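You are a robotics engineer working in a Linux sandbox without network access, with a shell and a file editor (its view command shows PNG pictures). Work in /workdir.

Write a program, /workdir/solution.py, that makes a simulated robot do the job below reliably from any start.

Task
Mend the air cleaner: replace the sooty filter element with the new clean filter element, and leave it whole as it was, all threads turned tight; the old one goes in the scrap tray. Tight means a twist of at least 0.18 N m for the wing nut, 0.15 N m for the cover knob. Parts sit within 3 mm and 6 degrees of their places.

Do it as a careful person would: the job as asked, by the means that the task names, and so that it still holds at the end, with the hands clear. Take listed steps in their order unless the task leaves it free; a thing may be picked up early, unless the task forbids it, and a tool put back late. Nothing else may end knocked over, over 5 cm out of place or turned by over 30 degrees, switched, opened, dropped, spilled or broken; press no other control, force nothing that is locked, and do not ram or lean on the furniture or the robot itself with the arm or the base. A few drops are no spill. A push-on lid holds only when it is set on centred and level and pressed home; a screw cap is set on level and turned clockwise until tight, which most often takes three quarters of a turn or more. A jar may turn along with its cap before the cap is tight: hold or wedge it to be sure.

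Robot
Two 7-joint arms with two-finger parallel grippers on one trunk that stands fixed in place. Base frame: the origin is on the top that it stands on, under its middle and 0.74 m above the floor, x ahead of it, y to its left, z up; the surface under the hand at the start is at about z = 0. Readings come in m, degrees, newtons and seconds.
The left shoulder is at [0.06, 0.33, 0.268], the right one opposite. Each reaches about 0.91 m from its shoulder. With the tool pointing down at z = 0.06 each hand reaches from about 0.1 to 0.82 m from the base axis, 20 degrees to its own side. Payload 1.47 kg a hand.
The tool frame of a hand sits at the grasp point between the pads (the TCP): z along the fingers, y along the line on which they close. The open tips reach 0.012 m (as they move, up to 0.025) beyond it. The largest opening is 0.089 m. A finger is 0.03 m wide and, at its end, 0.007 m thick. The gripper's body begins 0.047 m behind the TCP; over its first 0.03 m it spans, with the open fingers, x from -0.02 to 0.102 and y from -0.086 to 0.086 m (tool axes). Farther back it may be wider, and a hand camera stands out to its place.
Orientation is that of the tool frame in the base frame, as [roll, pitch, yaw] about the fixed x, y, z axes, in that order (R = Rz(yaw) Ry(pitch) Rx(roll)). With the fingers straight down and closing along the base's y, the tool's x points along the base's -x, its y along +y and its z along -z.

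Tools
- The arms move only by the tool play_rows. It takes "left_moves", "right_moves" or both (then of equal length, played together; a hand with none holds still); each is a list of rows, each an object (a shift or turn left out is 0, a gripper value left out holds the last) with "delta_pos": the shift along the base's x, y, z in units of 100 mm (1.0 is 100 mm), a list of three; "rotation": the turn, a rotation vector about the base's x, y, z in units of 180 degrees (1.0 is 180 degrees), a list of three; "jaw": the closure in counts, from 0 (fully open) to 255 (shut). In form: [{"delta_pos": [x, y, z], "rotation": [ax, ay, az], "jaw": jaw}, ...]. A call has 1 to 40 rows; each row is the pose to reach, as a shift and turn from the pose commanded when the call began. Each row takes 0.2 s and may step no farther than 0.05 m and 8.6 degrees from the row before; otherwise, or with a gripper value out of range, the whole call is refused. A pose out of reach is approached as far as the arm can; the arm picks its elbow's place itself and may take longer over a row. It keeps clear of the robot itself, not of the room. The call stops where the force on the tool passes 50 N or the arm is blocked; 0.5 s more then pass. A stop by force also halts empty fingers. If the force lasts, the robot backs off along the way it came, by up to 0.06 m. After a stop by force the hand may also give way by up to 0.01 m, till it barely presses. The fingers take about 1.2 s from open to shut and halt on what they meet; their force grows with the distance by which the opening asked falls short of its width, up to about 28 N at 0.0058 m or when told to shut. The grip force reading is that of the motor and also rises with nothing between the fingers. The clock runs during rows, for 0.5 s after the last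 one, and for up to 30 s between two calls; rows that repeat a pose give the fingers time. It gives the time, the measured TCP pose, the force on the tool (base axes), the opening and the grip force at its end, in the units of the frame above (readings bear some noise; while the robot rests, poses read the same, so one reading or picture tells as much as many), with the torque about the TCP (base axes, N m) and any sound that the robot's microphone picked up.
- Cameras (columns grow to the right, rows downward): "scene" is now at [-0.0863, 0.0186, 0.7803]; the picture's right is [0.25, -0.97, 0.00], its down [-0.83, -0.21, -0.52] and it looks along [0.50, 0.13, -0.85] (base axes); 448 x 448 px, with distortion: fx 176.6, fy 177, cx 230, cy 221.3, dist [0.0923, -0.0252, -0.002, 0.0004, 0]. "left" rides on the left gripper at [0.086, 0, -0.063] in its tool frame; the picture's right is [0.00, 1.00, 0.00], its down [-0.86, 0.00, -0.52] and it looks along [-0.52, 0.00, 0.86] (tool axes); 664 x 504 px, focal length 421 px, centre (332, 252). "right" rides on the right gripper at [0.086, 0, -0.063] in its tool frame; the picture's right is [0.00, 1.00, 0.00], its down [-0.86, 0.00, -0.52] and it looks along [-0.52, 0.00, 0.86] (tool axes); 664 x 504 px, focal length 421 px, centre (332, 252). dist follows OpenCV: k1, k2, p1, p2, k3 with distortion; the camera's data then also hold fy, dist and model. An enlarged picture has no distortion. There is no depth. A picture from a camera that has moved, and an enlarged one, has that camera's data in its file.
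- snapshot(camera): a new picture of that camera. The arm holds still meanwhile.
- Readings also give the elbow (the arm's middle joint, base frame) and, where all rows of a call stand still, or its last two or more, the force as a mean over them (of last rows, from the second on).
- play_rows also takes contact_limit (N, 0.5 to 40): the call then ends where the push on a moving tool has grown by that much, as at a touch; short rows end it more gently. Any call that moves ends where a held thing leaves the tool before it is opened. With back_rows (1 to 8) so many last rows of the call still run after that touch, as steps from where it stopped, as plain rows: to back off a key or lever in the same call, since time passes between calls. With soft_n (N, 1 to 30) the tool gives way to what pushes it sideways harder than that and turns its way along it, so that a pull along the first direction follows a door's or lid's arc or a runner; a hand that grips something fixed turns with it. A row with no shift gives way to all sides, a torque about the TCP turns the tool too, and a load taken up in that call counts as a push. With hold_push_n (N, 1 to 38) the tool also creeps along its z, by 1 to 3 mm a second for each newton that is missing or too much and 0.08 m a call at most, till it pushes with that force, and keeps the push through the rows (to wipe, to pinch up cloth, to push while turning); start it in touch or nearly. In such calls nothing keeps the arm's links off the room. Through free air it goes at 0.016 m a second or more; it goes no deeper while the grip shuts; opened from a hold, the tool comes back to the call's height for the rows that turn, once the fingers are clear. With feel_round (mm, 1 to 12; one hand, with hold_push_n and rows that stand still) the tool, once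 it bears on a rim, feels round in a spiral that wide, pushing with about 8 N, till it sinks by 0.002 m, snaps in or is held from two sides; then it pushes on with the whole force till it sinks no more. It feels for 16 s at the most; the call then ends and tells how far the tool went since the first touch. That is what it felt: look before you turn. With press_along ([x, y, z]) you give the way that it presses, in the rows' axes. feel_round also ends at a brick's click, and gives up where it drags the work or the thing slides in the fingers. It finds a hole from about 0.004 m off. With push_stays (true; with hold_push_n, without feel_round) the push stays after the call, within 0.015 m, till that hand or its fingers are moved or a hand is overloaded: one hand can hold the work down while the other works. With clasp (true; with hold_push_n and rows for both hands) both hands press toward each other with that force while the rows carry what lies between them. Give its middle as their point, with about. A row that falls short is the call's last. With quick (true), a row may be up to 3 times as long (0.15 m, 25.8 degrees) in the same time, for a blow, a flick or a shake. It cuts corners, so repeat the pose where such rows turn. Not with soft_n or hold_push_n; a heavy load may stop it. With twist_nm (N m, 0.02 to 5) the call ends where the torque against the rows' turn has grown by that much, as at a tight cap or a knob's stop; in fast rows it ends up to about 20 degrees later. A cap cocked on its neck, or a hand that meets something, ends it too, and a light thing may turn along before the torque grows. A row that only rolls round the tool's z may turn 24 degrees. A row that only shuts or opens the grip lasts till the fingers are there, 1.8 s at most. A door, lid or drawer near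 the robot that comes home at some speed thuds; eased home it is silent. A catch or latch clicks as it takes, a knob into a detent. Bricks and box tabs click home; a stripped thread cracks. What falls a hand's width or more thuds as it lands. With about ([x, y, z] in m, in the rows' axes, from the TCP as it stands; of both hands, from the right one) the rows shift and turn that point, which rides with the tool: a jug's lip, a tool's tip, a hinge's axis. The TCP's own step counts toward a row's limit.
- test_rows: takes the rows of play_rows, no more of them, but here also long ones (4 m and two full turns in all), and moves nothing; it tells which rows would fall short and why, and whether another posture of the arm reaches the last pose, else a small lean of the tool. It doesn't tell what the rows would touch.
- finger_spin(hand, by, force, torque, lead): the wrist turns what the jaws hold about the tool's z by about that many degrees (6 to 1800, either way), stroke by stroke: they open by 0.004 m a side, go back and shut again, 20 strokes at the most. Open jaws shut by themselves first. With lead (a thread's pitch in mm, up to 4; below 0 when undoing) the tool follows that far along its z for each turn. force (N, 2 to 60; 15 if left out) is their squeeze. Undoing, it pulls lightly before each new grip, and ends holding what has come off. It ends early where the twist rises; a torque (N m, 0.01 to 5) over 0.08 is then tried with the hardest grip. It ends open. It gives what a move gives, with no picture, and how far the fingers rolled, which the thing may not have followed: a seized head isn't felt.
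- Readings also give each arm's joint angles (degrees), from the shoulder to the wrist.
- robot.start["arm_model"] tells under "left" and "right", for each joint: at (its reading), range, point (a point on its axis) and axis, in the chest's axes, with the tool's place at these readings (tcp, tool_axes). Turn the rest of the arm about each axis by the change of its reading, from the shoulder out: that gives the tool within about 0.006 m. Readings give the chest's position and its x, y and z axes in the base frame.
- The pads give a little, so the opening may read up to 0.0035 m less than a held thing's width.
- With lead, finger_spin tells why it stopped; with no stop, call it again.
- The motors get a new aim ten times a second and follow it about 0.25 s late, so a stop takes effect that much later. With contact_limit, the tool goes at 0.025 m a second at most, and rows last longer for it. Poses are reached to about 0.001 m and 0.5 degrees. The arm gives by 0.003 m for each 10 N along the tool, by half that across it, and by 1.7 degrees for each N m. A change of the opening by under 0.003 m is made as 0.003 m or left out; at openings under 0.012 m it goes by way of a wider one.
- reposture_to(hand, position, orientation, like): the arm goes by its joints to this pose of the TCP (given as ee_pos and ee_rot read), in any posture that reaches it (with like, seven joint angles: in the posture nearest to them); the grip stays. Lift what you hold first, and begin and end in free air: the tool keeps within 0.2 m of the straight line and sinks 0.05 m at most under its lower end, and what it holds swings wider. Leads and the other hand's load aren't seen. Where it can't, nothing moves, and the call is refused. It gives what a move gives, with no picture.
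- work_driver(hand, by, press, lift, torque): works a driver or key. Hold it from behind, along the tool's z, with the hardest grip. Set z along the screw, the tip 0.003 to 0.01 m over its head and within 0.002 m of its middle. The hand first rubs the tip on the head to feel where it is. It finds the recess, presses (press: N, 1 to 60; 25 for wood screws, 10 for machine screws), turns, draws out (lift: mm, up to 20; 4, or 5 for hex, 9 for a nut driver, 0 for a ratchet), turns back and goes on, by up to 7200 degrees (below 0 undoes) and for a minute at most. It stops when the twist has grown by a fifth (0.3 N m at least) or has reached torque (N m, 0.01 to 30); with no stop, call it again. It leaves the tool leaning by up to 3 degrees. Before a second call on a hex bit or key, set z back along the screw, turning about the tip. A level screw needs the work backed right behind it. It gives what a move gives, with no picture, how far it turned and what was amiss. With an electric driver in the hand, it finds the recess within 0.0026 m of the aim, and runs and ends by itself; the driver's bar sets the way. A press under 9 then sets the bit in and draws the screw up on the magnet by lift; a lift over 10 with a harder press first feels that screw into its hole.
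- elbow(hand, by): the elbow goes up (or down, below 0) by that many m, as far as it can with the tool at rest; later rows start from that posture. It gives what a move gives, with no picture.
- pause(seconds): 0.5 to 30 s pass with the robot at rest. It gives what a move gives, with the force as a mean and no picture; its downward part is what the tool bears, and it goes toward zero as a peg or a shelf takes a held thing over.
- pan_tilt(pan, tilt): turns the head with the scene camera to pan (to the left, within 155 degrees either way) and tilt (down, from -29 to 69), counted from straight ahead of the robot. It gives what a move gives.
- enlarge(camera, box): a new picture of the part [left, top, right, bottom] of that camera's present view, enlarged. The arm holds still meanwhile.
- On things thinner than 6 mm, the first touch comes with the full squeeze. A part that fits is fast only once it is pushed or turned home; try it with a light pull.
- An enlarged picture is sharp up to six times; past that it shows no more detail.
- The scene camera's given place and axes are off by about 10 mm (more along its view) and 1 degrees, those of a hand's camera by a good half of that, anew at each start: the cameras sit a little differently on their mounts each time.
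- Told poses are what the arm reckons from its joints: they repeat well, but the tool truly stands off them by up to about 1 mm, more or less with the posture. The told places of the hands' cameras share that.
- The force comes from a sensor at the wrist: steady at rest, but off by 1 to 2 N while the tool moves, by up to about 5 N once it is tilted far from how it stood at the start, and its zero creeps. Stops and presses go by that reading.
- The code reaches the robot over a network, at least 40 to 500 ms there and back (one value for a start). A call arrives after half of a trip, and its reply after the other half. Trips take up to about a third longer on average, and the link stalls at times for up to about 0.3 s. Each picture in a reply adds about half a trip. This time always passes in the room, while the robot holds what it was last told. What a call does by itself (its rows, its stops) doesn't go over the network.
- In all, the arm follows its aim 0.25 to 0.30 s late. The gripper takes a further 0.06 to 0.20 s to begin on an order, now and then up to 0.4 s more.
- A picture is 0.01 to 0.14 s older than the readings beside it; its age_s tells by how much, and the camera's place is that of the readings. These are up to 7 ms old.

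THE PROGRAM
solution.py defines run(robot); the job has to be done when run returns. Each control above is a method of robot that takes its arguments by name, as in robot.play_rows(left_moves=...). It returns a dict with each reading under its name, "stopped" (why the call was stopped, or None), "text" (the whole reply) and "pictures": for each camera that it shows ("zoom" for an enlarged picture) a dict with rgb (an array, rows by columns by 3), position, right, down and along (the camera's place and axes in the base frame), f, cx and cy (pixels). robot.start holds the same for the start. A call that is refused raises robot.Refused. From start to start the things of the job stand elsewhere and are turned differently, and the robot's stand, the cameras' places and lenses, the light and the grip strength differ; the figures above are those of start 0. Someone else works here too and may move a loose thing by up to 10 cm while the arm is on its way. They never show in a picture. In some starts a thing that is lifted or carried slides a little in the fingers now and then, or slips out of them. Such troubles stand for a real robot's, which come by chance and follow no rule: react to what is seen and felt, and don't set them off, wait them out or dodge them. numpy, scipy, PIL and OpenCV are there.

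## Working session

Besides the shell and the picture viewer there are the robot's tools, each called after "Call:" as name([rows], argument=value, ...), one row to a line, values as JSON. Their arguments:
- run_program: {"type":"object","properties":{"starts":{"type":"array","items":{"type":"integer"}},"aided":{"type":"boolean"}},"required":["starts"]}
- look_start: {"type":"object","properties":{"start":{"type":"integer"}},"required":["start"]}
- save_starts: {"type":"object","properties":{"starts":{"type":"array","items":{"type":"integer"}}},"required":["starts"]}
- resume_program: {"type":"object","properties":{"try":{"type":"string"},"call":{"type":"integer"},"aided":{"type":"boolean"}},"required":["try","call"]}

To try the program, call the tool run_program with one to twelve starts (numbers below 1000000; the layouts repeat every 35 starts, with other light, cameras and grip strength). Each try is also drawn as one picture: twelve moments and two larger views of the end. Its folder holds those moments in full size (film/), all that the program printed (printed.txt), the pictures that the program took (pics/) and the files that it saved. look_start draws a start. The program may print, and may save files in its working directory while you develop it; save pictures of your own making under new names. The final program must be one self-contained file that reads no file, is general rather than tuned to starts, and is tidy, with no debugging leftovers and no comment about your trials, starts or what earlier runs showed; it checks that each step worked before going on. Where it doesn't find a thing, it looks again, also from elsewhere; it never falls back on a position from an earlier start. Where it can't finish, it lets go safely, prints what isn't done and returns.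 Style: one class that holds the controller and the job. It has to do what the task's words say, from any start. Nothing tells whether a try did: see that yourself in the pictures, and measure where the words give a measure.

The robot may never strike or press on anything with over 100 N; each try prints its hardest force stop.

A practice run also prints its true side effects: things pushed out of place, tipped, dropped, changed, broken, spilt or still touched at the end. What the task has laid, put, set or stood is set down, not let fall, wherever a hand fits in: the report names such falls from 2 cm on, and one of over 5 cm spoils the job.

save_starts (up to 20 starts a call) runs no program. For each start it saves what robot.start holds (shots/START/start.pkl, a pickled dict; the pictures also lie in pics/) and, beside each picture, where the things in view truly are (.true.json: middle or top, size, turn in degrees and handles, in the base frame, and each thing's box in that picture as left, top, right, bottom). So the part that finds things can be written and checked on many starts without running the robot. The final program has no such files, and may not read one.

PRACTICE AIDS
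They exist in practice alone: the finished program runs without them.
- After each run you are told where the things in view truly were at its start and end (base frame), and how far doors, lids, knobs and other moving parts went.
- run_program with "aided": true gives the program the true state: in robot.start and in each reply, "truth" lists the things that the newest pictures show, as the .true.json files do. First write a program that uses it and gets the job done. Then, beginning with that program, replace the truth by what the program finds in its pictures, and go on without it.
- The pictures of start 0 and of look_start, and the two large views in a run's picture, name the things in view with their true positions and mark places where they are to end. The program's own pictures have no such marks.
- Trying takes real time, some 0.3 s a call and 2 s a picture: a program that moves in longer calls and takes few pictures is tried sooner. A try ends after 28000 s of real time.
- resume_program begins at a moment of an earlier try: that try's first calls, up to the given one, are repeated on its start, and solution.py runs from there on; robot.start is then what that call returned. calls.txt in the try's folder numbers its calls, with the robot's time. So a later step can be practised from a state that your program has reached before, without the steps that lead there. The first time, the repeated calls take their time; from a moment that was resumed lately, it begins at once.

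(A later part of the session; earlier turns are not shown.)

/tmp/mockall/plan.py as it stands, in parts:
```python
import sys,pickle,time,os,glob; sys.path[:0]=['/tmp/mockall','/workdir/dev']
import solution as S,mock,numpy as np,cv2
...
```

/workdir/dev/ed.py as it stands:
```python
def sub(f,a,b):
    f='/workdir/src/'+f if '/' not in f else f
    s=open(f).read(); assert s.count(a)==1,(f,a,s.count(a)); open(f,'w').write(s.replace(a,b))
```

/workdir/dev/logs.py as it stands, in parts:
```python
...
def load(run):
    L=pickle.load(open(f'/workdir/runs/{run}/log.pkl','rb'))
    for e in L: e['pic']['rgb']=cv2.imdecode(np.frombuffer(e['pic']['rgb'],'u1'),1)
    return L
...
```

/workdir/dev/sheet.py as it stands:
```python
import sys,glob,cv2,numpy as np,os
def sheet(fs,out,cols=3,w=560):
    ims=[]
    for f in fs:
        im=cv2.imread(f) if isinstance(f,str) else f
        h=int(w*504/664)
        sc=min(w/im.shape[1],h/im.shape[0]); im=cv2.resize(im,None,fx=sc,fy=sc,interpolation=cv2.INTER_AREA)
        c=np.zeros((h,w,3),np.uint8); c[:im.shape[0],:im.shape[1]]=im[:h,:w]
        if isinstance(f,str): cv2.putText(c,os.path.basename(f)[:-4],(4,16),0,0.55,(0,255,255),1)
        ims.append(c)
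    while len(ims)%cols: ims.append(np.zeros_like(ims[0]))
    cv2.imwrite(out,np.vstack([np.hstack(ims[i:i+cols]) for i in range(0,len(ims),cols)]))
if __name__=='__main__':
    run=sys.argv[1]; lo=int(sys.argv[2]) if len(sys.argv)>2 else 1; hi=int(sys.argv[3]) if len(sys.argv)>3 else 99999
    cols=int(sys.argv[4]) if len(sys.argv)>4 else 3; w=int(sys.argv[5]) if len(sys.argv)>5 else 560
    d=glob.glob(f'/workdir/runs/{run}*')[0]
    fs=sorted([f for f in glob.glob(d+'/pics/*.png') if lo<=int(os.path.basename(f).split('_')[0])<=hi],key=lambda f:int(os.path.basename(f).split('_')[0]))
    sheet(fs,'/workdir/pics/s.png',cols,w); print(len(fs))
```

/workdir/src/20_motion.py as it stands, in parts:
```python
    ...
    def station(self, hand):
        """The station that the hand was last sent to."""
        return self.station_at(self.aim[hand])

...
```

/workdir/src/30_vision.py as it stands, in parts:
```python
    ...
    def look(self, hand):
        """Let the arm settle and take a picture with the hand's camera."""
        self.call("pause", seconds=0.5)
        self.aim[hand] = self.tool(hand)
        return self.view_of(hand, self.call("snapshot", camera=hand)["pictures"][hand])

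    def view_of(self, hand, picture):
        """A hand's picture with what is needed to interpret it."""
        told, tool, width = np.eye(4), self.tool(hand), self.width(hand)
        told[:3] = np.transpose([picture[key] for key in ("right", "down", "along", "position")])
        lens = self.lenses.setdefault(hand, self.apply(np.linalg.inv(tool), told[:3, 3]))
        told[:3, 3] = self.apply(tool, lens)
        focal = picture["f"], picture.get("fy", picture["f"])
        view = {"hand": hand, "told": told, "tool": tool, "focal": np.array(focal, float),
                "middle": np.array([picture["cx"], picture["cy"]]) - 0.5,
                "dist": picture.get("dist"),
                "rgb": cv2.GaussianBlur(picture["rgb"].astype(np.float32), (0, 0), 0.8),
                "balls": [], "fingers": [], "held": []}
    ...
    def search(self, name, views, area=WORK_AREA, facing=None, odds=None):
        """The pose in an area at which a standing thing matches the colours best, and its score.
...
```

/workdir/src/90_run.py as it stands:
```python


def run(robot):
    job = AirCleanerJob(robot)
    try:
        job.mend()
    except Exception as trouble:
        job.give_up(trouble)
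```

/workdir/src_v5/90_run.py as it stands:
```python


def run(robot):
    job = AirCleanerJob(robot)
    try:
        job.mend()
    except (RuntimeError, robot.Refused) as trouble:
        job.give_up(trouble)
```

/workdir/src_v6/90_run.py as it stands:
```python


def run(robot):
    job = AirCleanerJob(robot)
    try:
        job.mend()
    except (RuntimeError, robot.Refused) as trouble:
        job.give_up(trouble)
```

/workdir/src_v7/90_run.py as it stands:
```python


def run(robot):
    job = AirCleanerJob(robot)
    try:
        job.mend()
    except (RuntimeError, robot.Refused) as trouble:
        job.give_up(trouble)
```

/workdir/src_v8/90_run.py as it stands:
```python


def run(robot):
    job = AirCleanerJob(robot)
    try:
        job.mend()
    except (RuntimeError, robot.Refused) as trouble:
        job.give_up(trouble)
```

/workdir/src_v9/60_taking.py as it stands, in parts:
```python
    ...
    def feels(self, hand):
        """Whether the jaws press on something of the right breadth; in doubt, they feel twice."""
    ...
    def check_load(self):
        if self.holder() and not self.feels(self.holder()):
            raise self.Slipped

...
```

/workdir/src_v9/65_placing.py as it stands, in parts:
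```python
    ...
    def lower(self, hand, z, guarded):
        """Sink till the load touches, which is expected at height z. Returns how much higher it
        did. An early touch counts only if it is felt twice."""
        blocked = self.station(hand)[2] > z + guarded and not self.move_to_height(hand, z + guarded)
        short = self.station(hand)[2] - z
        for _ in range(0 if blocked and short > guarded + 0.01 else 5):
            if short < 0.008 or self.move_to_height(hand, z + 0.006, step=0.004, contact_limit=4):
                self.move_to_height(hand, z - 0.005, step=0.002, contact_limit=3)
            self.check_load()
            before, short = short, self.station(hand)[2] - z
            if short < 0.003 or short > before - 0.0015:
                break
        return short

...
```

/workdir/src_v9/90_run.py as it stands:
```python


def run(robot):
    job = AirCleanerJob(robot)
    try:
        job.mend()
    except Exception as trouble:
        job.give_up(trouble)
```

```bash
cd /workdir; python3 - <<'E'
import glob,re,numpy as np
for f in sorted(glob.glob('runs/03[5-9]_*/out.txt')+glob.glob('runs/040_*/out.txt')):
    L=open(f).read().split('\n')
    for i,l in enumerate(L):
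        if 'TAKE' in l and 'sleeve True' in l:
            F=[]; end=''; z=re.search(r'\[\s*([-\d.]+)\s+([-\d.]+)\s+([-\d.]+)',L[i-2][L[i-2].index('play'):]) 
            sh=''
            for k in L[i-2:i+80]:
                m=re.search(r' w ([\d.]+) ([-\d.]+) F',k)
                if m and float(m[1])<0.06: F.append(m[2]+('!' if 'left the tool' in k else ''))
                m=re.search(r'measure sleeve shift (\[.*?\]) merit ([\d.]+)',k)
                if m and not sh: sh=m[1]+m[2]
                if any(s in k for s in('SET DOWN ->','FIND sleeve','FIT sleeve')): end=k.split('] ')[1]; break
            print(f.split('/')[1].replace('start',''),'z',z[3],end,'|',' '.join(F),'|',sh)
E
```

```text
035_106 z 0.1313 SET DOWN -> True | 15.4 15.0 14.9 15.3 15.5 15.2 15.4 15.2 14.6 | [ 0.9 -2.2 -0.5 -0.3  0.4  0. ]0.90
035_106 z 0.0502 FIT sleeve True | 1.3 1.7 1.8 1.0 1.8 1.8 1.5 17.2 17.0 | [ 0.3 -2.4 -1.4 -0.   0.2  0. ]0.92
035_110 z 0.1302 SET DOWN -> True | 15.7 15.9 16.2 16.4 16.1 16.5 16.9 16.6 | [ 0.8  0.9 -4.4  0.1  0.3  0. ]0.95
035_110 z 0.0489 FIT sleeve True | 1.5 2.4 1.4! 2.4 1.9 1.4 1.8 2.4 1.5 16.2 16.5 | [ 0.9  0.7 -3.2 -0.2  0.1 -0. ]0.87
035_115 z 0.1308 SET DOWN -> True | 16.3 15.9 16.1 16.1 16.6 15.9 16.0 16.4 | [ 0.3 -0.7 -0.6  0.4  0.2  0. ]0.89
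035_115 z 0.0493 FIT sleeve True | 5.9! 1.8 1.4 1.6 1.0 2.0 1.6 17.4 17.2 | [ 0.3 -0.5 -3.9 -0.2  0.5  0. ]0.93
035_118 z 0.1305 SET DOWN -> True | 13.1 13.3 12.9 13.3 13.5 13.2 13.6 13.6 13.5 | [ 1.7 -1.5 -3.6 -0.1  0.5 -0. ]0.95
035_118 z 0.0496 FIT sleeve False | 2.3 2.2 1.9 1.3 1.6 | [-0.3 -1.3 -6.8  0.  -0.4 -0. ]0.91
035_118 z 0.0491 FIT sleeve False | 1.9 1.7 1.9 2.0 1.6 1.7 12.7 13.4 | [ 1.  -1.2 -2.2 -0.4  0.8  0. ]0.93
035_118 z 0.0494 FIT sleeve False | 1.7! 2.1 2.0 2.1 1.6 1.3 13.7 13.9 | [ 1.8 -1.3 -1.2 -0.1  0.3  0. ]0.81
035_118 z 0.0502 FIT sleeve True | 1.5 1.8 1.8 1.9 2.0 1.2 1.6 13.6 14.5 | [-0.8 -0.7 -3.2 -0.2  0.2 -0. ]0.91
035_119 z 0.1309 SET DOWN -> True | 13.3 13.6 13.5 13.7 13.3 13.5 13.5 13.2 13.6 | [ 1.  -0.4 -1.2  0.1  0.5  0. ]0.94
035_119 z 0.0488 FIT sleeve True | 1.7 1.7! 2.0 1.6 1.8 1.7 1.7 14.5 13.8 | [ 0.1 -0.3 -1.4  0.1  0.3  0. ]0.92
035_120 z 0.1322 SET DOWN -> True | 12.8 13.1 13.1 13.2 13.4 12.8 12.9 13.3 | [ 1.4 -1.2 -0.5  0.2  0.6 -0. ]0.85
035_120 z 0.0501 FIT sleeve False | 1.7 1.9 1.9 1.9 1.9 | [ 0.7 -1.1 -8.6  0.1  0.4  0. ]0.92
035_120 z 0.0514 SET DOWN -> True | 1.6 1.5 1.6 1.3 1.5 1.3 1.4 1.2 0.0 0.0 0.1 | [ 0.3 -0.6  0.6 -0.3 -1.1  0. ]0.54
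035_120 z 0.0496 FIT sleeve True | 1.7 1.7 1.8 1.4 1.8 1.4 1.8 12.9 13.8 | [ 1.1 -1.1 -0.5 -0.   0.5  0. ]0.91
035_123 z 0.1309 SET DOWN -> True | 13.2 13.8 13.7 14.0 13.6 14.0 13.4 14.0 14.1 | [ 1.1  0.8 -0.3 -0.1  1.2  0. ]0.94
035_123 z 0.0496 FIT sleeve False | 1.4 1.9 1.2 1.5 1.7 1.6 2.1 3.4! 1.6 | [ 1.5  0.7 -3.3 -0.2  1.   0. ]0.91
035_123 z 0.0492 FIT sleeve False | 1.8 1.3 2.0 1.2 1.6 1.5 1.4 2.6! 13.8 | [ 1.1  0.8 -1.3  0.1  0.6 -0. ]0.91
035_123 z 0.0491 FIT sleeve True | 1.4 1.4 1.6 1.6 0.9 1.9 1.5 1.7 15.1 15.2 | [ 0.3  1.2 -3.3 -0.2 -0.1  0. ]0.91
035_126 z 0.1319 SET DOWN -> True | 13.8 14.7 14.4 14.2 14.4 13.7 14.2 14.1 14.3 | [ 0.8 -2.4 -0.6  1.5  0.3  0. ]0.93
035_126 z 0.0496 FIT sleeve True | 1.6! 1.9 1.7 1.6 1.3 1.6 1.8 1.5 14.6 14.6 | [ 0.4 -2.2 -4.4 -0.   0.1 -0. ]0.94
035_128 z 0.1308 SET DOWN -> True | 15.6 16.3 16.2 16.4 16.6 16.2 16.6 16.4 15.9 | [ 0.8 -0.1 -0.9 -0.3  0.4  0. ]0.92
035_128 z 0.0488 FIT sleeve True | 0.3 2.1! 1.2 1.6 1.8 1.7 1.1 2.3 16.9 17.3 | [ 1.  -0.  -5.4  0.3  0.5  0. ]0.86
035_130 z 0.1319 SET DOWN -> True | 13.7 13.3 13.4 13.9 13.2 13.7 13.7 13.3 13.6 13.3 13.7 | [ 0.8 -0.6 -0.4  0.3  0.7  0. ]0.86
035_130 z 0.0489 FIT sleeve False | 1.4 1.6 1.3 1.5 1.8 1.7 1.9 14.8 14.7 | [ 2.1 -0.7 -2.6 -0.   0.2 -0. ]0.89
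035_130 z 0.0494 FIT sleeve False | 1.6 1.4 1.1 1.5 1.5 1.4 1.6 3.1! 13.7 | [ 0.6 -0.9 -0.3  0.3  0.3  0. ]0.92
035_139 z 0.1301 SET DOWN -> True | 11.8 11.0 12.0 11.5 11.6 11.7 12.2 12.0 | [ 0.4  0.5 -5.3 -0.1 -0.   0. ]0.94
035_139 z 0.0489 FIT sleeve True | 1.8 1.5 2.1 2.1 1.3 1.6 1.7 11.5 12.0 | [ 0.4  0.3 -2.5 -0.   0.1  0. ]0.91
037_139 z 0.0491 FIT sleeve True | 2.1 1.7 2.0 1.2 1.3 1.7 1.9 11.4 11.5 | [ 0.5 -0.6 -0.9  0.1  0.1 -0. ]0.90
038_148 z 0.1314 SET DOWN -> True | 15.3 15.2 15.0 15.0 15.2 15.5 15.5 15.0 15.4 15.4 | [ 1.8 -0.8 -0.9 -0.   1.  -0. ]0.94
038_148 z 0.0485 FIT sleeve False | 2.4! 1.9 1.9 1.7 0.9 1.2 2.4 2.0 1.9 2.7 15.0 15.6 14.9 | [ 1.8 -0.9 -1.5  0.   0.9  0. ]0.91
038_149 z 0.1317 SET DOWN -> True | 15.9 16.3 16.4 16.0 16.4 16.1 16.1 16.1 16.1 16.3 | [ 1.2  0.2 -0.9 -0.   0.2  0. ]0.95
038_149 z 0.0499 FIT sleeve True | 2.3 2.1 1.7 1.6 2.1 2.0 2.0 1.7 16.4 16.1 | [-0.   0.1 -0.4  0.   0.6  0. ]0.93
038_152 z 0.1321 SET DOWN -> True | 11.5 11.9 11.9 12.6 12.3 12.1 12.1 11.9 12.0 | [ 0.9 -0.4 -3.2 -0.2  0.2  0. ]0.93
038_154 z 0.1325 SET DOWN -> True | 13.5 12.8 13.6 13.1 13.6 13.5 13.4 13.8 13.5 | [ 0.3 -0.8 -0.4 -0.   0.4  0. ]0.92
038_154 z 0.0494 FIND sleeve | 1.7 1.4 1.7 1.8 1.9 1.8 1.6 1.7 0.8 | 
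038_155 z 0.132 FIND sleeve | 16.5 16.4 15.9 16.4 16.4 | 
038_158 z 0.1324 SET DOWN -> True | 12.4 12.4 12.3 12.8 12.9 12.2 12.6 12.3 12.9 12.6 12.3 13.1 | [ 0.3 -0.2 -0.2 -0.   0.1  0. ]0.89
038_158 z 0.0493 FIT sleeve True | 1.6 1.0 1.6 1.5 1.5 2.0 1.6 12.7 12.7 | [ 0.3 -0.3 -2.7 -0.   0.4  0. ]0.95
038_161 z 0.1322 FIND sleeve | 12.7 12.0 12.7 12.9 12.1 | 
038_161 z 0.0502 SET DOWN -> True | 1.5 1.5 1.3 1.1 1.1 1.6 1.6 1.5 0.0 0.1 0.1 | [ 0.8 -0.1  1.6 -0.1 -0.8  0. ]0.58
038_161 z 0.0506 FIND sleeve | 1.5 1.8 0.1 | 
038_161 z 0.0532 SET DOWN -> True | 2.0 2.1 1.7 1.8 1.9 1.9 2.2 1.4! | [ 1.2 -0.2 -3.9 -0.1  0.2  0. ]0.87
038_161 z 0.0493 FIT sleeve True | 1.6 2.0 1.1 1.2 1.7 1.5 2.1 1.8 13.1 13.1 14.2 | [-0.3 -0.1 -2.8 -0.1  0.4  0. ]0.91
038_163 z 0.1324 SET DOWN -> True | 13.4 13.7 13.8 13.1 13.7 14.3 13.9 13.8 | [ 0.4  0.9 -0.7 -0.2  0.2  0. ]0.91
038_163 z 0.0492 FIND sleeve | 1.8 1.4 1.9 2.0 | 
038_163 z 0.1321 FIT sleeve True | 14.0 14.0 13.5 12.9 13.0 13.1 13.3 | [-0.2  0.7 -0.2  0.7  0.2  0. ]0.94
038_165 z 0.132 SET DOWN -> True | 16.2 15.9 16.5 16.7 16.3 16.5 15.9 16.0 16.2 16.3 16.6 16.2 | [ 0.   0.2 -3.6 -0.1  0.8  0. ]0.91
038_165 z 0.0502 FIT sleeve True | 2.1 1.3 2.7 2.2 1.5 1.9 1.9 1.5 1.6 1.7 15.5 16.3 | [ 0.   0.3 -2.   0.2  0.1  0. ]0.94
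038_170 z 0.1314 SET DOWN -> True | 15.1 14.9 15.0 14.6 15.0 14.6 14.9 14.6 14.7 | [ 1.2 -0.3 -0.4  0.   0.5  0. ]0.84
038_170 z 0.0499 FIT sleeve True | 2.1 2.6 2.0 2.0 2.3 1.9 2.0 2.0 2.0 15.9 15.6 | [ 0.9 -0.2 -0.4 -0.3  0.  -0. ]0.92
038_172 z 0.1324 SET DOWN -> True | 16.5 16.3 15.8 16.9 16.2 16.3 16.6 16.3 16.8 16.0 16.3 16.1 | [ 0.2 -0.  -7.  -0.   0.6 -0. ]0.92
038_172 z 0.0492 FIT sleeve True | 1.1! 1.9 1.5 2.3 1.7 1.8 2.1 16.8 16.8 | [ 0.4  0.1 -1.3  0.3  0.2 -0. ]0.94
039_10 z 0.1315 SET DOWN -> True | 16.4 16.1 16.6 16.3 15.7 16.7 16.3 16.6 | [-0.1 -0.1 -0.1 -0.  -0.1  0. ]0.92
039_10 z 0.0364 SET DOWN -> True | 2.8 1.8 2.0 2.3 2.0 1.8 1.8 2.0 | [-0.6 -0.2 -0.4  0.6 -0.   0. ]0.67
039_10 z 0.0671 SET DOWN -> False | 2.6 1.5 1.5 1.5 2.2 2.2 2.0 2.1 | [-0.3  0.2 -0.9  0.6 -1.3  0. ]0.66
039_10 z 0.0338 SET DOWN -> True | 1.9 1.8 1.8 2.3 1.3 1.9 2.4 2.0 | [ 0.7 -0.2 -0.6  0.  -0.2  0. ]0.86
039_10 z 0.0715 SET DOWN -> True | 2.8! 1.5 2.5 1.6 1.4 1.9 1.4 1.3 0.1 0.0 0.1 | [ 1.1 -0.1 -0.6 -0.5  0.5  0. ]0.64
039_10 z 0.0495 SET DOWN -> True | 1.7! 2.0 1.8 1.2 1.1 1.3 1.5 1.5 0.0 0.1 0.1 | [-1.  -0.2  1.9 -0.4  0.1  0. ]0.46
040_213 z 0.1322 SET DOWN -> True | 13.6 14.2 14.0 13.0 14.0 13.2 13.7 14.0 | [ 0.5  0.4 -6.1  0.1  0.4 -0. ]0.94
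040_213 z 0.0366 FIT sleeve True | 2.9 1.7 2.2 1.6 1.1 1.5 15.6 15.2 | [ 0.3  0.5 -0.7 -0.   0.3 -0. ]0.89
040_214 z 0.131 SET DOWN -> True | 16.6 16.7 16.9 16.2 15.7 16.8 16.4 16.4 | [ 1.1  0.5  0.   0.1  0.2 -0. ]0.86
040_214 z 0.0355 FIT sleeve True | 1.9! 1.6 1.7 1.6 1.4 2.1 16.2 16.1 | [ 0.4  0.4 -0.3 -0.2  0.3  0. ]0.94
040_218 z 0.1315 SET DOWN -> True | 15.8 15.9 16.4 16.1 16.5 16.2 16.6 16.1 16.9 16.2 | [ 0.8  0.8 -0.2 -0.   0.6  0. ]0.95
040_218 z 0.0365 FIT sleeve True | 2.4 1.5 1.8 1.5 2.3 2.2 1.5 1.3 2.1 1.3 16.3 16.8 | [ 0.4  0.6 -0.   0.1  0.4 -0. ]0.88
040_219 z 0.132 SET DOWN -> True | 16.4 16.1 16.1 16.5 15.7 16.4 16.1 16.2 16.6 16.5 | [0.3 0.5 0.  0.2 0.4 0. ]0.88
040_219 z 0.0368 FIT sleeve True | 1.4 1.7 1.6 1.7 1.6 1.2 2.2 1.7 17.6 18.4 | [0.3 0.3 0.3 0.2 0.1 0. ]0.80
040_223 z 0.1321 SET DOWN -> True | 16.1 16.2 16.3 15.9 16.2 16.6 15.7 16.5 16.6 | [ 0.8  0.2 -0.9  0.2  0.7  0. ]0.94
040_223 z 0.0359 FIT sleeve True | 2.0 1.9 1.5 1.4 1.5 1.8 1.8 17.8 17.7 | [-0.2 -0.  -2.6  0.5 -0.1  0. ]0.88
040_224 z 0.132 SET DOWN -> True | 16.4 16.5 15.9 15.9 16.0 16.3 15.8 16.5 15.9 16.0 15.6 | [ 1.3  0.4 -0.6  0.3  0.6  0. ]0.91
040_224 z 0.0403 SET DOWN -> True | 1.3 2.0 2.4 2.1 1.9 1.1 1.7 1.5 1.8! | [ 0.   0.1 -1.6 -0.1  0.  -0. ]0.93
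040_224 z 0.0367 FIT sleeve True | 1.6 1.9 1.7 1.5 1.6 1.5 1.6 1.9 14.6 14.3 | [ 1.3  0.7 -3.   0.2  0.4  0. ]0.88
040_225 z 0.1319 SET DOWN -> True | 16.1 16.0 15.9 16.1 15.7 15.7 16.2 16.5 | [-0.3  0.3 -0.2 -0.3  0.1 -0. ]0.90
040_225 z 0.0355 FIT sleeve True | 2.2! 1.7! 1.9 1.5 1.8 1.6 1.4 16.8 17.6 | [ 0.6  0.  -0.3 -0.3  0.  -0. ]0.92
040_231 z 0.1316 SET DOWN -> True | 14.6 14.5 14.8 13.9 14.3 14.5 14.7 14.6 14.9 14.3 | [ 0.2 -0.6 -0.1 -0.   0.1  0. ]0.88
040_231 z 0.0362 FIND sleeve | 5.0! 4.1! 2.0 2.0 1.3 1.2 1.2 1.8 1.8 0.1 0.3 0.5 | [  8.7   2.3 -12.5   0.9  -1.6  -0. ]0.37
040_231 z 0.1317 FIT sleeve True | 14.2 14.8 14.7 14.2 14.4 14.8 14.7 | [ 0.6 -0.5 -0.8  0.   0.1 -0. ]0.95
040_233 z 0.1314 SET DOWN -> True | 15.7 15.8 15.7 15.7 15.7 15.7 15.5 15.9 15.6 | [ 0.2  0.2 -0.  -0.1 -0.   0. ]0.89
040_233 z 0.0367 FIT sleeve True | 1.3 2.2 1.2 1.4 1.7 1.9 1.8 1.4 2.1 1.5 1.5 1.4 13.5 14.1 | [  0.7   0.1 -10.7   0.    0.3   0. ]0.94
040_237 z 0.1318 SET DOWN -> True | 16.5 16.3 16.3 16.1 16.3 16.6 16.4 16.6 | [ 1.2 -0.3 -0.7 -0.3  0.6  0. ]0.93
040_237 z 0.0362 FIND sleeve | 2.5! 1.9! | 
040_237 z 0.0359 FIT sleeve True | 2.2 2.2 1.7 1.2 1.9 2.0 16.7 16.6 | [ 1.1 -0.4 -3.1 -0.   0.1  0. ]0.92
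040_240 z 0.1325 SET DOWN -> True | 16.2 16.2 16.6 16.2 16.0 16.6 16.6 15.9 16.6 | [-0.4  0.6 -0.3  0.2 -0.   0. ]0.95
040_240 z 0.0359 FIT sleeve True | 6.3! 1.6 1.6 1.6 1.4 2.1 1.4 1.8 1.6 14.2 15.0 | [ 0.6  0.6 -0.8 -0.4 -0.1 -0. ]0.87
040_242 z 0.133 SET DOWN -> True | 16.1 16.7 16.2 15.9 15.9 16.3 16.2 16.3 | [-0.5  0.1 -3.1 -0.1  0.4 -0. ]0.93
040_242 z 0.0361 FIT sleeve True | 1.7 1.8 1.5 1.8 1.6 1.4 2.3 16.9 17.2 | [ 0.5 -0.4 -5.1  0.5  0.3  0. ]0.93
```

```bash
cd /workdir; python3 - <<'E'
import sys; sys.path.insert(0,'/workdir/dev')
from ed import sub
sub('65_placing.py','''        blocked = self.station(hand)[2] > z + guarded and not''','''        self.check_load()
        blocked = self.station(hand)[2] > z + guarded and not''')
E
diff -r src src_v9; dev/build.sh; cd dev; time OMP_NUM_THREADS=1 python3 plan.py 9 | tail -5
```

```text
diff -r src/05_parts.py src_v9/05_parts.py
77,80c77,79
<         "colours": (("foam", 0.025, 0.048, 0.024, 2.7), ("green", 0.04, 0.048, 0.024, 2.7),
<                     ("green", 0.01, 0.048, 0.024, 2.7), ("around", 0.0, 0.064, 0.04, 2.7),
<                     ("around", 0.04, 0.062, 0.038, 2.7)),
<         "score": 0.42, "period": 180, "lies": (90,), "soft": True, "deeper": 0.013,
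---
>         "colours": (("green", 0.04, 0.048, 0.024, 2.7), ("green", 0.01, 0.048, 0.024, 2.7),
>                     ("around", 0.0, 0.064, 0.04, 2.7), ("around", 0.04, 0.062, 0.038, 2.7)),
>         "score": 0.45, "period": 180, "lies": (90,), "soft": True, "deeper": 0.013,
diff -r src/20_motion.py src_v9/20_motion.py
349d348
<         self.check_load()
410d408
<             self.check_load()
diff -r src/30_vision.py src_v9/30_vision.py
118,119c118,119
<                 "foam": green * ramp(warm, -0.62, -0.8), "steel": (1 - wood) * (1 - red) * (1 - green),
<                 "dark": dark, "yellow": yellow, "pale": pale, "paper": printed * (1 - wood)}
---
>                 "steel": (1 - wood) * (1 - red) * (1 - green), "dark": dark, "yellow": yellow,
>                 "pale": pale, "paper": printed * (1 - wood)}
diff -r src/65_placing.py src_v9/65_placing.py
11d10
<         self.check_load()
The air cleaner is mended, and the old element is in the scrap tray.
9 cpu 59 t 448 rep 25 halved 10 carried 9.9 exposed 0.00 cal l [(-30, 0.32), (-150, 0.4), (90, 0.32)] cal l [(105, 0.24), (-75, 0.24)] l:kno l:cov l:nut l:pla l:sle l:old l:new l:sle l:pla l:nut l:cov l:kno
real	0m59.453s
user	0m57.216s
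sys	0m2.007s
```

```bash
cd /workdir; dev/build.sh src/90_run.py; cp -r src src_v10; md5sum solution.py; python3 -m pyflakes solution.py 2>/dev/null; awk 'length>110' solution.py | wc -l
```

```text
17bc78db90cb6523d5e58291447dfb5c  solution.py
0
```

Call:
run_program(starts=[1000,1012,1013,1014,1015,1016,1017,1018,1019,1020,1021,1022])

```text
start 1000: the program ran to its end; ended at 1256 s after 590 calls; force stops 0; side effects: none; picture: runs/042_start1000/film.png
truly, at the start (base frame, m): clean filter element middle [0.251, 0.109, 0.024], turned -64.0 degrees; filter cover middle [0.1, 0.18, 0.123], turned 90.0 degrees; cover knob middle [0.1, 0.18, 0.176], turned 90.0 degrees; scrap tray top [0.172, -0.072, 0.004], turned 167.0 degrees
truly, at the end (base frame, m): filter cover middle [0.1, 0.181, 0.123], turned 90.0 degrees; cover knob middle [0.1, 0.18, 0.176], turned -78.0 degrees; sooty filter element middle [0.169, -0.071, 0.028], turned 168.0 degrees; scrap tray top [0.172, -0.072, 0.004], turned 167.0 degrees
The nut is tightened to 0.28 N m.
The knob is tightened to 0.34 N m.
The air cleaner is mended, and the old element is in the scrap tray.

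start 1012: the program ran to its end; ended at 1346 s after 591 calls; force stops 0; side effects: none; picture: runs/042_start1012/film.png
truly, at the start (base frame, m): clean filter element middle [0.189, -0.288, 0.024], turned 26.0 degrees; filter cover middle [0.05, -0.17, 0.123], turned 90.0 degrees; cover knob middle [0.05, -0.17, 0.176], turned 90.0 degrees; scrap tray top [0.095, -0.574, 0.004], turned 101.0 degrees
truly, at the end (base frame, m): filter cover middle [0.05, -0.17, 0.123], turned 90.0 degrees; cover knob middle [0.05, -0.17, 0.176], turned 167.0 degrees; sooty filter element middle [0.093, -0.568, 0.028], turned -79.0 degrees; scrap tray top [0.095, -0.574, 0.004], turned 101.0 degrees
The nut is tightened to 0.27 N m.
The knob is tightened to 0.31 N m.
The air cleaner is mended, and the old element is in the scrap tray.

start 1013: the program ran to its end; ended at 1004 s after 541 calls; force stops 0; side effects: none; picture: runs/042_start1013/film.png
truly, at the start (base frame, m): clean filter element middle [0.513, -0.066, 0.024], turned 20.0 degrees; filter cover middle [0.4, 0.08, 0.123], turned 90.0 degrees; cover knob middle [0.4, 0.08, 0.176], turned 90.0 degrees; scrap tray top [0.454, -0.316, 0.004], turned 117.0 degrees; air cleaner leaflet middle [0.194, -0.044, 0.133], turned 92.0 degrees; scrap tray middle [0.454, -0.316, 0.013], turned 117.0 degrees
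truly, at the end (base frame, m): clean filter element middle [0.401, 0.08, 0.102], turned 90.0 degrees; filter cover middle [0.401, 0.08, 0.123], turned 90.0 degrees; cover knob middle [0.4, 0.08, 0.176], turned 72.0 degrees; sooty filter element middle [0.456, -0.321, 0.028], turned 118.0 degrees; scrap tray top [0.454, -0.316, 0.004], turned 117.0 degrees
The nut is tightened to 0.27 N m.
The knob is tightened to 0.24 N m.
The air cleaner is mended, and the old element is in the scrap tray.

start 1014: the program ran to its end; ended at 1184 s after 600 calls; force stops 0; side effects: none; picture: runs/042_start1014/film.png
truly, at the start (base frame, m): clean filter element middle [0.008, 0.086, 0.024], turned 1.0 degrees; filter cover middle [0.15, -0.13, 0.123], turned -90.0 degrees; cover knob middle [0.15, -0.13, 0.176], turned -90.0 degrees; scrap tray top [0.183, 0.092, 0.004], turned 118.0 degrees; air cleaner leaflet middle [0.46, -0.193, 0.133], turned -91.0 degrees
truly, at the end (base frame, m): filter cover middle [0.15, -0.13, 0.123], turned -90.0 degrees; cover knob middle [0.15, -0.13, 0.176], turned 24.0 degrees; sooty filter element middle [0.182, 0.094, 0.028], turned -62.0 degrees; scrap tray top [0.183, 0.092, 0.004], turned 118.0 degrees
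The nut is tightened to 0.29 N m.
The knob is tightened to 0.24 N m.
The air cleaner is mended, and the old element is in the scrap tray.

start 1015: the program ran to its end; ended at 1229 s after 544 calls; force stops 0; side effects: none; picture: runs/042_start1015/film.png
truly, at the start (base frame, m): clean filter element middle [0.006, 0.193, 0.024], turned 116.0 degrees; filter cover middle [0.15, -0.03, 0.123], turned -90.0 degrees; cover knob middle [0.15, -0.03, 0.176], turned -90.0 degrees; scrap tray top [0.175, 0.197, 0.004], turned -99.0 degrees; air cleaner leaflet middle [0.434, -0.025, 0.133], turned -94.0 degrees
truly, at the end (base frame, m): filter cover middle [0.15, -0.03, 0.123], turned -90.0 degrees; cover knob middle [0.15, -0.03, 0.176], turned -9.0 degrees; sooty filter element middle [0.173, 0.19, 0.028], turned -100.0 degrees; scrap tray top [0.175, 0.197, 0.004], turned -99.0 degrees
The nut is tightened to 0.28 N m.
The knob is tightened to 0.33 N m.
The air cleaner is mended, and the old element is in the scrap tray.

start 1016: the program ran to its end; ended at 1074 s after 554 calls; force stops 0; side effects: none; picture: runs/042_start1016/film.png
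truly, at the start (base frame, m): clean filter element middle [-0.007, 0.479, 0.024], turned 141.0 degrees; filter cover middle [0.15, 0.17, 0.123], turned -90.0 degrees; cover knob middle [0.15, 0.17, 0.176], turned -90.0 degrees; scrap tray top [0.287, 0.541, 0.004], turned -105.0 degrees; scrap tray middle [0.287, 0.541, 0.013], turned -105.0 degrees
truly, at the end (base frame, m): filter cover middle [0.15, 0.17, 0.123], turned -90.0 degrees; cover knob middle [0.15, 0.17, 0.176], turned -11.0 degrees; sooty filter element middle [0.287, 0.542, 0.028], turned -105.0 degrees
The nut is tightened to 0.39 N m.
The knob is tightened to 0.25 N m.
The air cleaner is mended, and the old element is in the scrap tray.

start 1017: the program ran to its end; ended at 1308 s after 601 calls; force stops 0; side effects: none; picture: runs/042_start1017/film.png
truly, at the start (base frame, m): filter cover middle [0.15, -0.03, 0.123], turned -90.0 degrees; cover knob middle [0.15, -0.03, 0.176], turned -90.0 degrees; air cleaner leaflet middle [0.415, -0.012, 0.133], turned -79.0 degrees
truly, at the end (base frame, m): filter cover middle [0.151, -0.029, 0.123], turned -90.0 degrees; sooty filter element middle [0.221, 0.36, 0.028], turned 36.0 degrees; scrap tray top [0.219, 0.359, 0.004], turned -94.0 degrees
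The nut is tightened to 0.29 N m.
The knob is tightened to 0.28 N m.
The air cleaner is mended, and the old element is in the scrap tray.

start 1018: the program ran to its end; ended at 1206 s after 521 calls; force stops 0; side effects: none; picture: runs/042_start1018/film.png
truly, at the start (base frame, m): clean filter element middle [0.088, 0.151, 0.024], turned -56.0 degrees; filter cover middle [0.15, -0.03, 0.123], turned -90.0 degrees; cover knob middle [0.15, -0.03, 0.176], turned -90.0 degrees; air cleaner leaflet middle [0.423, -0.108, 0.133], turned -76.0 degrees; scrap tray middle [0.267, 0.283, 0.013], turned -85.0 degrees
truly, at the end (base frame, m): filter cover middle [0.151, -0.03, 0.123], turned -90.0 degrees; cover knob middle [0.15, -0.03, 0.176], turned 47.0 degrees
The nut is tightened to 0.29 N m.
The knob is tightened to 0.30 N m.
The air cleaner is mended, and the old element is in the scrap tray.

start 1019: the program ran to its end; ended at 1334 s after 670 calls; force stops 0; side effects: none; picture: runs/042_start1019/film.png
truly, at the start (base frame, m): clean filter element middle [0.205, -0.303, 0.024], turned -138.0 degrees; filter cover middle [0.1, -0.12, 0.123], turned 90.0 degrees; cover knob middle [0.1, -0.12, 0.176], turned 90.0 degrees; scrap tray top [0.079, -0.514, 0.004], turned 77.0 degrees
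truly, at the end (base frame, m): clean filter element middle [0.1, -0.12, 0.102], turned 90.0 degrees; filter cover middle [0.101, -0.12, 0.123], turned 90.0 degrees; cover knob middle [0.1, -0.12, 0.176], turned -179.0 degrees; sooty filter element middle [0.081, -0.517, 0.028], turned -53.0 degrees; scrap tray top [0.079, -0.514, 0.004], turned 77.0 degrees
The nut is tightened to 0.32 N m.
The knob is tightened to 0.30 N m.
The air cleaner is mended, and the old element is in the scrap tray.

start 1020: the program ran to its end; ended at 1583 s after 710 calls; force stops 0; side effects: none; picture: runs/042_start1020/film.png
truly, at the start (base frame, m): clean filter element middle [0.015, 0.21, 0.024], turned -63.0 degrees; filter cover middle [0.12, 0.12, 0.123], turned -135.0 degrees; cover knob middle [0.12, 0.12, 0.176], turned -135.0 degrees; scrap tray top [0.462, 0.301, 0.004], turned -107.0 degrees; air cleaner leaflet middle [0.239, -0.053, 0.133], turned -136.0 degrees; scrap tray middle [0.462, 0.301, 0.013], turned -107.0 degrees
truly, at the end (base frame, m): filter cover middle [0.12, 0.119, 0.123], turned -135.0 degrees; cover knob middle [0.12, 0.12, 0.176], turned -56.0 degrees; sooty filter element middle [0.463, 0.303, 0.028], turned -107.0 degrees; scrap tray top [0.462, 0.302, 0.004], turned -107.0 degrees
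The nut is tightened to 0.30 N m.
The knob is tightened to 0.28 N m.
The air cleaner is mended, and the old element is in the scrap tray.

start 1021: the program ran to its end; ended at 1945 s after 847 calls; force stops 0; side effects: none; picture: runs/042_start1021/film.png
truly, at the start (base frame, m): clean filter element middle [0.232, 0.016, 0.024], turned 167.0 degrees; filter cover middle [0.1, 0.18, 0.123], turned 90.0 degrees; cover knob middle [0.1, 0.18, 0.176], turned 90.0 degrees; scrap tray top [0.206, -0.211, 0.004], turned 70.0 degrees; scrap tray middle [0.206, -0.211, 0.013], turned 70.0 degrees
truly, at the end (base frame, m): filter cover middle [0.101, 0.181, 0.123], turned 90.0 degrees; cover knob middle [0.1, 0.18, 0.176], turned -134.0 degrees; sooty filter element middle [0.205, -0.212, 0.028], turned -110.0 degrees; scrap tray top [0.206, -0.211, 0.004], turned 70.0 degrees
The nut is tightened to 0.35 N m.
The knob is tightened to 0.26 N m.
The air cleaner is mended, and the old element is in the scrap tray.

start 1022: the program ran to its end; ended at 1040 s after 533 calls; force stops 0; side effects: none; picture: runs/042_start1022/film.png
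truly, at the start (base frame, m): clean filter element middle [0.512, -0.208, 0.024], turned -105.0 degrees; filter cover middle [0.4, -0.12, 0.123], turned 90.0 degrees; cover knob middle [0.4, -0.12, 0.176], turned 90.0 degrees; scrap tray top [0.45, -0.435, 0.004], turned 114.0 degrees; air cleaner leaflet middle [0.202, -0.032, 0.133], turned 78.0 degrees
truly, at the end (base frame, m): clean filter element middle [0.4, -0.12, 0.102], turned -90.0 degrees; filter cover middle [0.4, -0.12, 0.123], turned 90.0 degrees; cover knob middle [0.4, -0.12, 0.176], turned -178.0 degrees; sooty filter element middle [0.45, -0.436, 0.028], turned 114.0 degrees; scrap tray top [0.45, -0.435, 0.004], turned 114.0 degrees
The nut is tightened to 0.28 N m.
The knob is tightened to 0.28 N m.
The air cleaner is mended, and the old element is in the scrap tray.
```

View /workdir/runs/042_start1017/film.png

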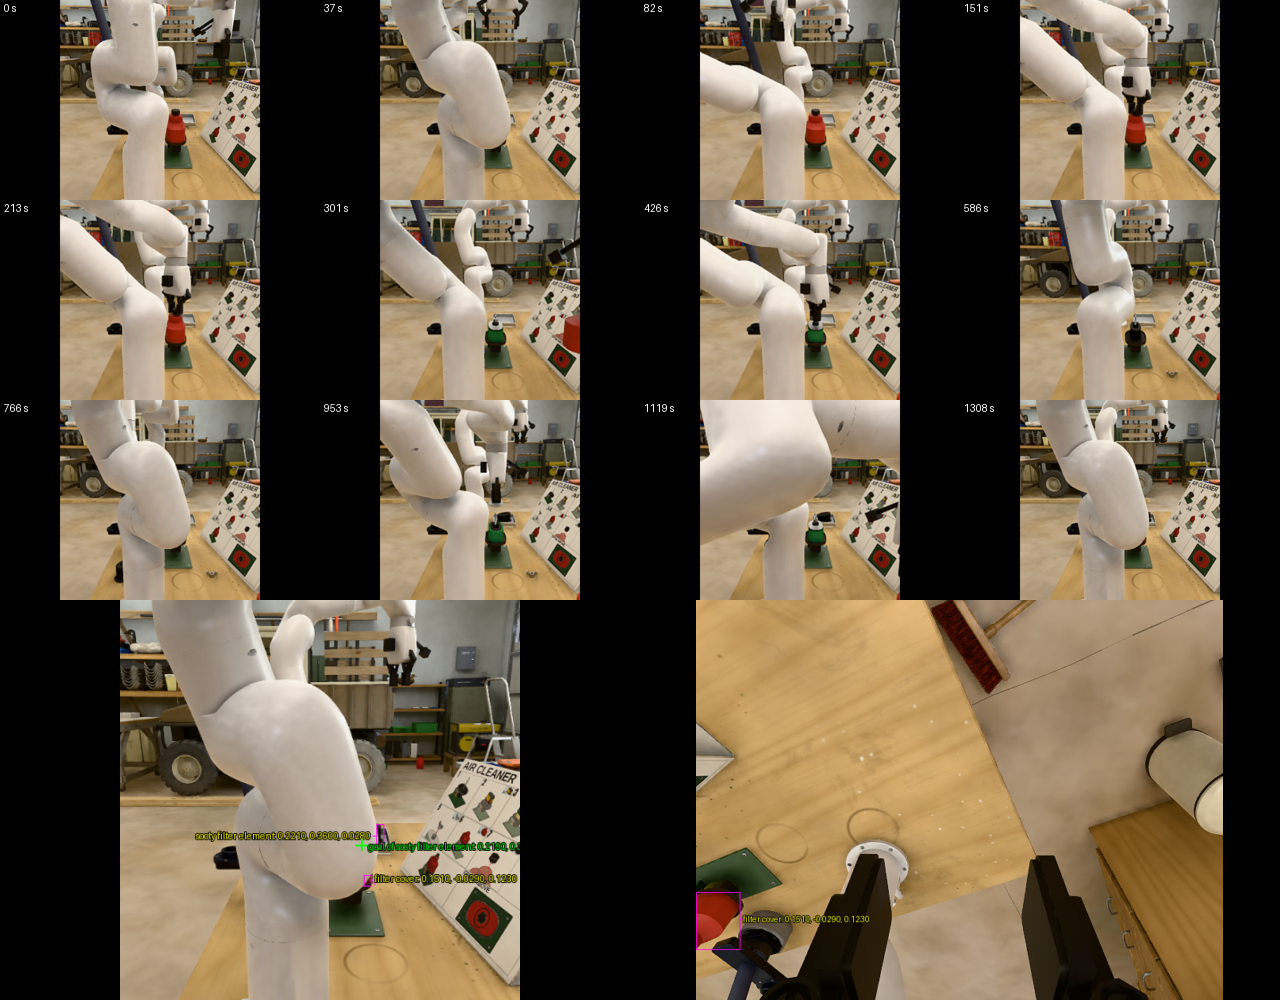

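View /workdir/runs/042_start1018/film.png

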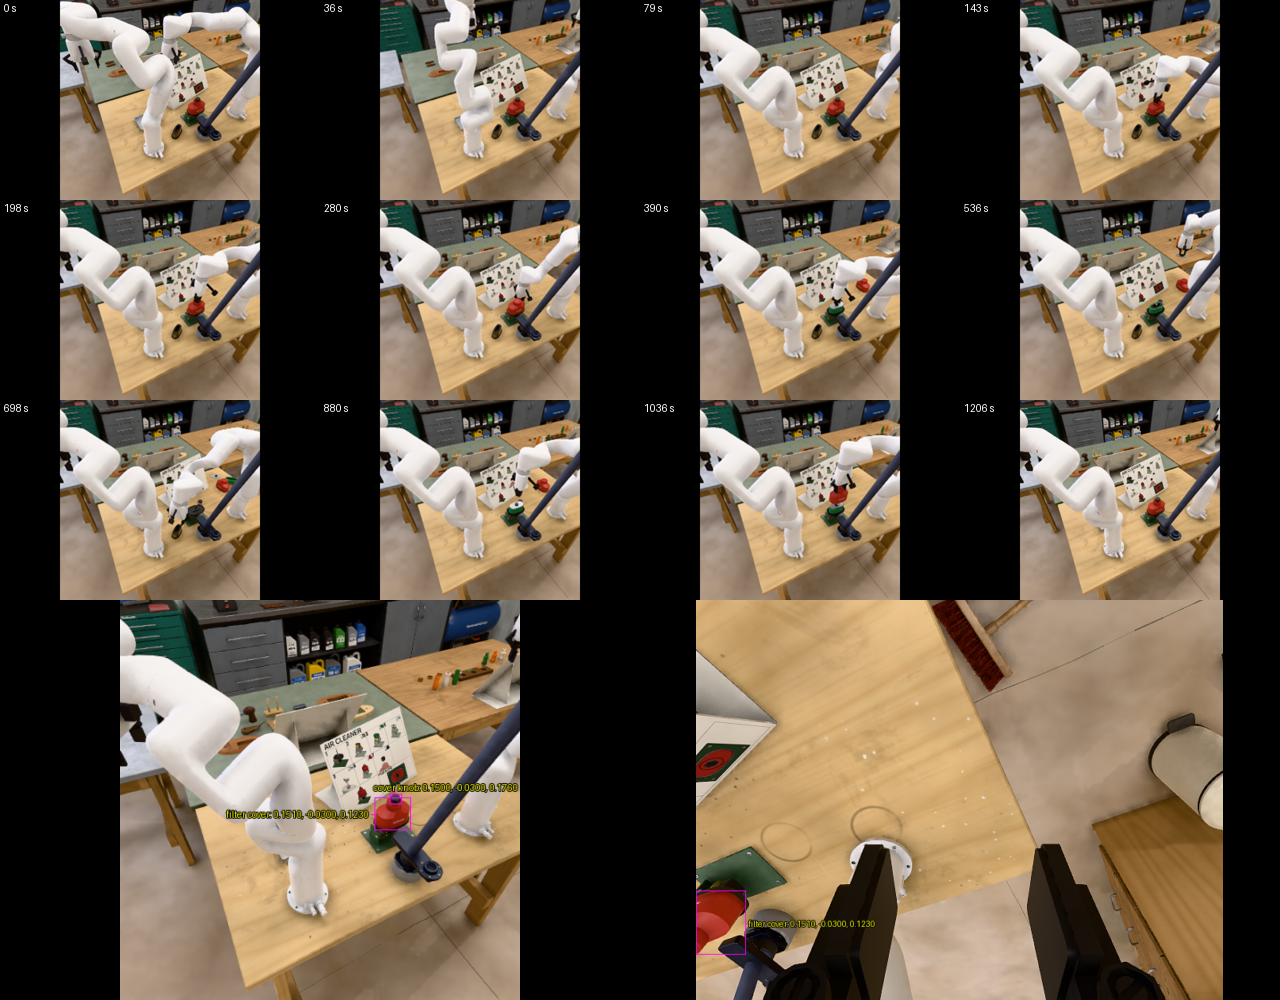

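```bash
cd /workdir; cat > dev/ends.py <<'E'
"""ends.py RUN : for each try the pictures taken right over the cleaner during the build-up, and the last one."""
import sys,glob,json,cv2,numpy as np,re
sys.path.insert(0,'/workdir/dev')
from sheet import sheet
def pics(run):
    P=[]
    for f in sorted(glob.glob(f'{run}/pics/*.png'),key=lambda f:int(f.split('/')[-1].split('_')[0])):
        if 'scene' in f: continue
        P.append((f,json.load(open(f[:-3]+'json'))))
    return P
def crop(f,p,pt,half,label):
    im=cv2.imread(f); d=np.array(pt)-p['position']; z=d@p['along']; x,y=p['cx']+p['f']*(d@p['right'])/z,p['cy']+p['f']*(d@p['down'])/z
    k=150/(half*p['f']/z); im=cv2.warpAffine(im,np.array([[k,0,150-k*x],[0,k,150-k*y]]),(300,300),flags=cv2.INTER_AREA)
    cv2.putText(im,label,(4,16),0,0.5,(255,255,255),2); cv2.putText(im,label,(4,16),0,0.5,(0,0,0),1); return im
if __name__=='__main__':
    ims=[]
    for a in sys.argv[1:]:
        run,cx,cy,tx,ty=a.split(','); P=pics('/workdir/runs/'+run.replace('_','_start'))
        f,p=P[-1]; ims.append(crop(f,p,(float(cx),float(cy),0.16),0.07,run+' '+f.split('/')[-1]))
        def near(p):
            d=np.array([float(tx),float(ty),0.02])-p['position']; z=d@p['along']
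            return 0<z<0.26 and np.hypot(d@p['right'],d@p['down'])/z<0.3
        f,p=[e for e in P if near(e[1])][-1]; ims.append(crop(f,p,(float(tx),float(ty),0.02),0.11,run+' '+f.split('/')[-1]))
    sheet(ims,'/workdir/pics/s.png',min(len(ims),6),260)
E
python3 dev/ends.py 042_1017,0.15,-0.03,0.219,0.359 042_1018,0.15,-0.03,0.267,0.283 042_1016,0.15,0.17,0.287,0.541 042_1020,0.12,0.12,0.462,0.301 042_1021,0.1,0.18,0.206,-0.211 042_1019,0.1,-0.12,0.079,-0.514
```

```text
(no output)
```

View /workdir/pics/s.png

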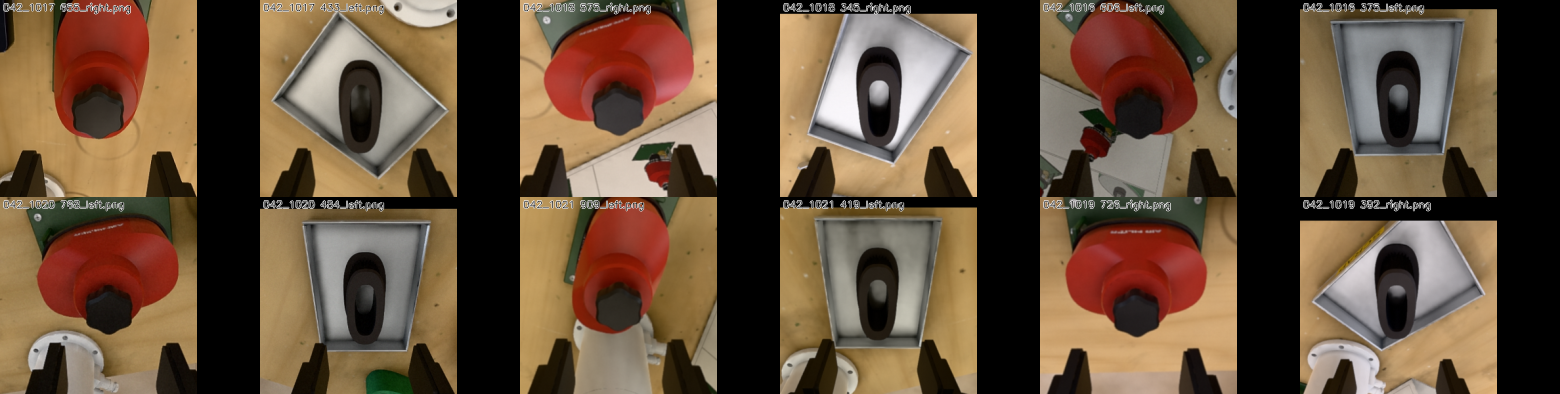

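```bash
cd /workdir; cat > dev/story.py <<'E'
"""story.py RUN [from to]: all hand pictures of a try as a sheet; without a range, the count of double feels."""
import sys,glob,cv2,numpy as np
sys.path.insert(0,'/workdir/dev')
from ends import pics
from sheet import sheet
if len(sys.argv)==2:
    for run in sorted(glob.glob(f'/workdir/runs/{sys.argv[1]}_*')):
        C=[l.split() for l in open(run+'/calls.txt') if l.split()[0].isdigit()]
        D=[C[i][0] for i in range(len(C)-2) if C[i][3]==C[i+1][3]=='pause' and C[i+2][3]!='snapshot']
        print(run.split('/')[-1],len(C),'pics',len(pics(run)),'double feels at',D)
else:
    P=pics('/workdir/runs/'+sys.argv[1].replace('_','_start'))[int(sys.argv[2]):int(sys.argv[3])]; ims=[]
    for f,p in P:
        im=cv2.imread(f); cv2.putText(im,f.split('/')[-1][:-4],(6,40),0,1.4,(0,0,0),7); cv2.putText(im,f.split('/')[-1][:-4],(6,40),0,1.4,(255,255,255),2); ims.append(im)
    sheet(ims,'/workdir/pics/s.png',8,240)
E
python3 dev/story.py 042; python3 dev/story.py 041; python3 dev/story.py 042_1021 17 90
```

```text
042_start1000 590 pics 55 double feels at []
042_start1012 591 pics 58 double feels at []
042_start1013 541 pics 56 double feels at ['304']
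042_start1014 600 pics 66 double feels at ['297', '499']
042_start1015 544 pics 56 double feels at ['356']
042_start1016 554 pics 54 double feels at []
042_start1017 601 pics 62 double feels at []
042_start1018 521 pics 52 double feels at []
042_start1019 670 pics 72 double feels at ['358']
042_start1020 710 pics 73 double feels at ['449']
042_start1021 835 pics 90 double feels at ['294', '465']
042_start1022 533 pics 51 double feels at []
041_start1000 468 pics 55 double feels at ['393']
041_start1001 565 pics 55 double feels at []
041_start1002 564 pics 60 double feels at ['329', '400']
041_start1003 594 pics 58 double feels at []
041_start1004 505 pics 51 double feels at []
041_start1005 644 pics 64 double feels at []
041_start1006 571 pics 59 double feels at ['356']
041_start1007 516 pics 52 double feels at []
041_start1008 523 pics 51 double feels at []
041_start1009 678 pics 68 double feels at ['352', '378', '558']
041_start1010 567 pics 56 double feels at []
041_start1011 523 pics 51 double feels at []
```

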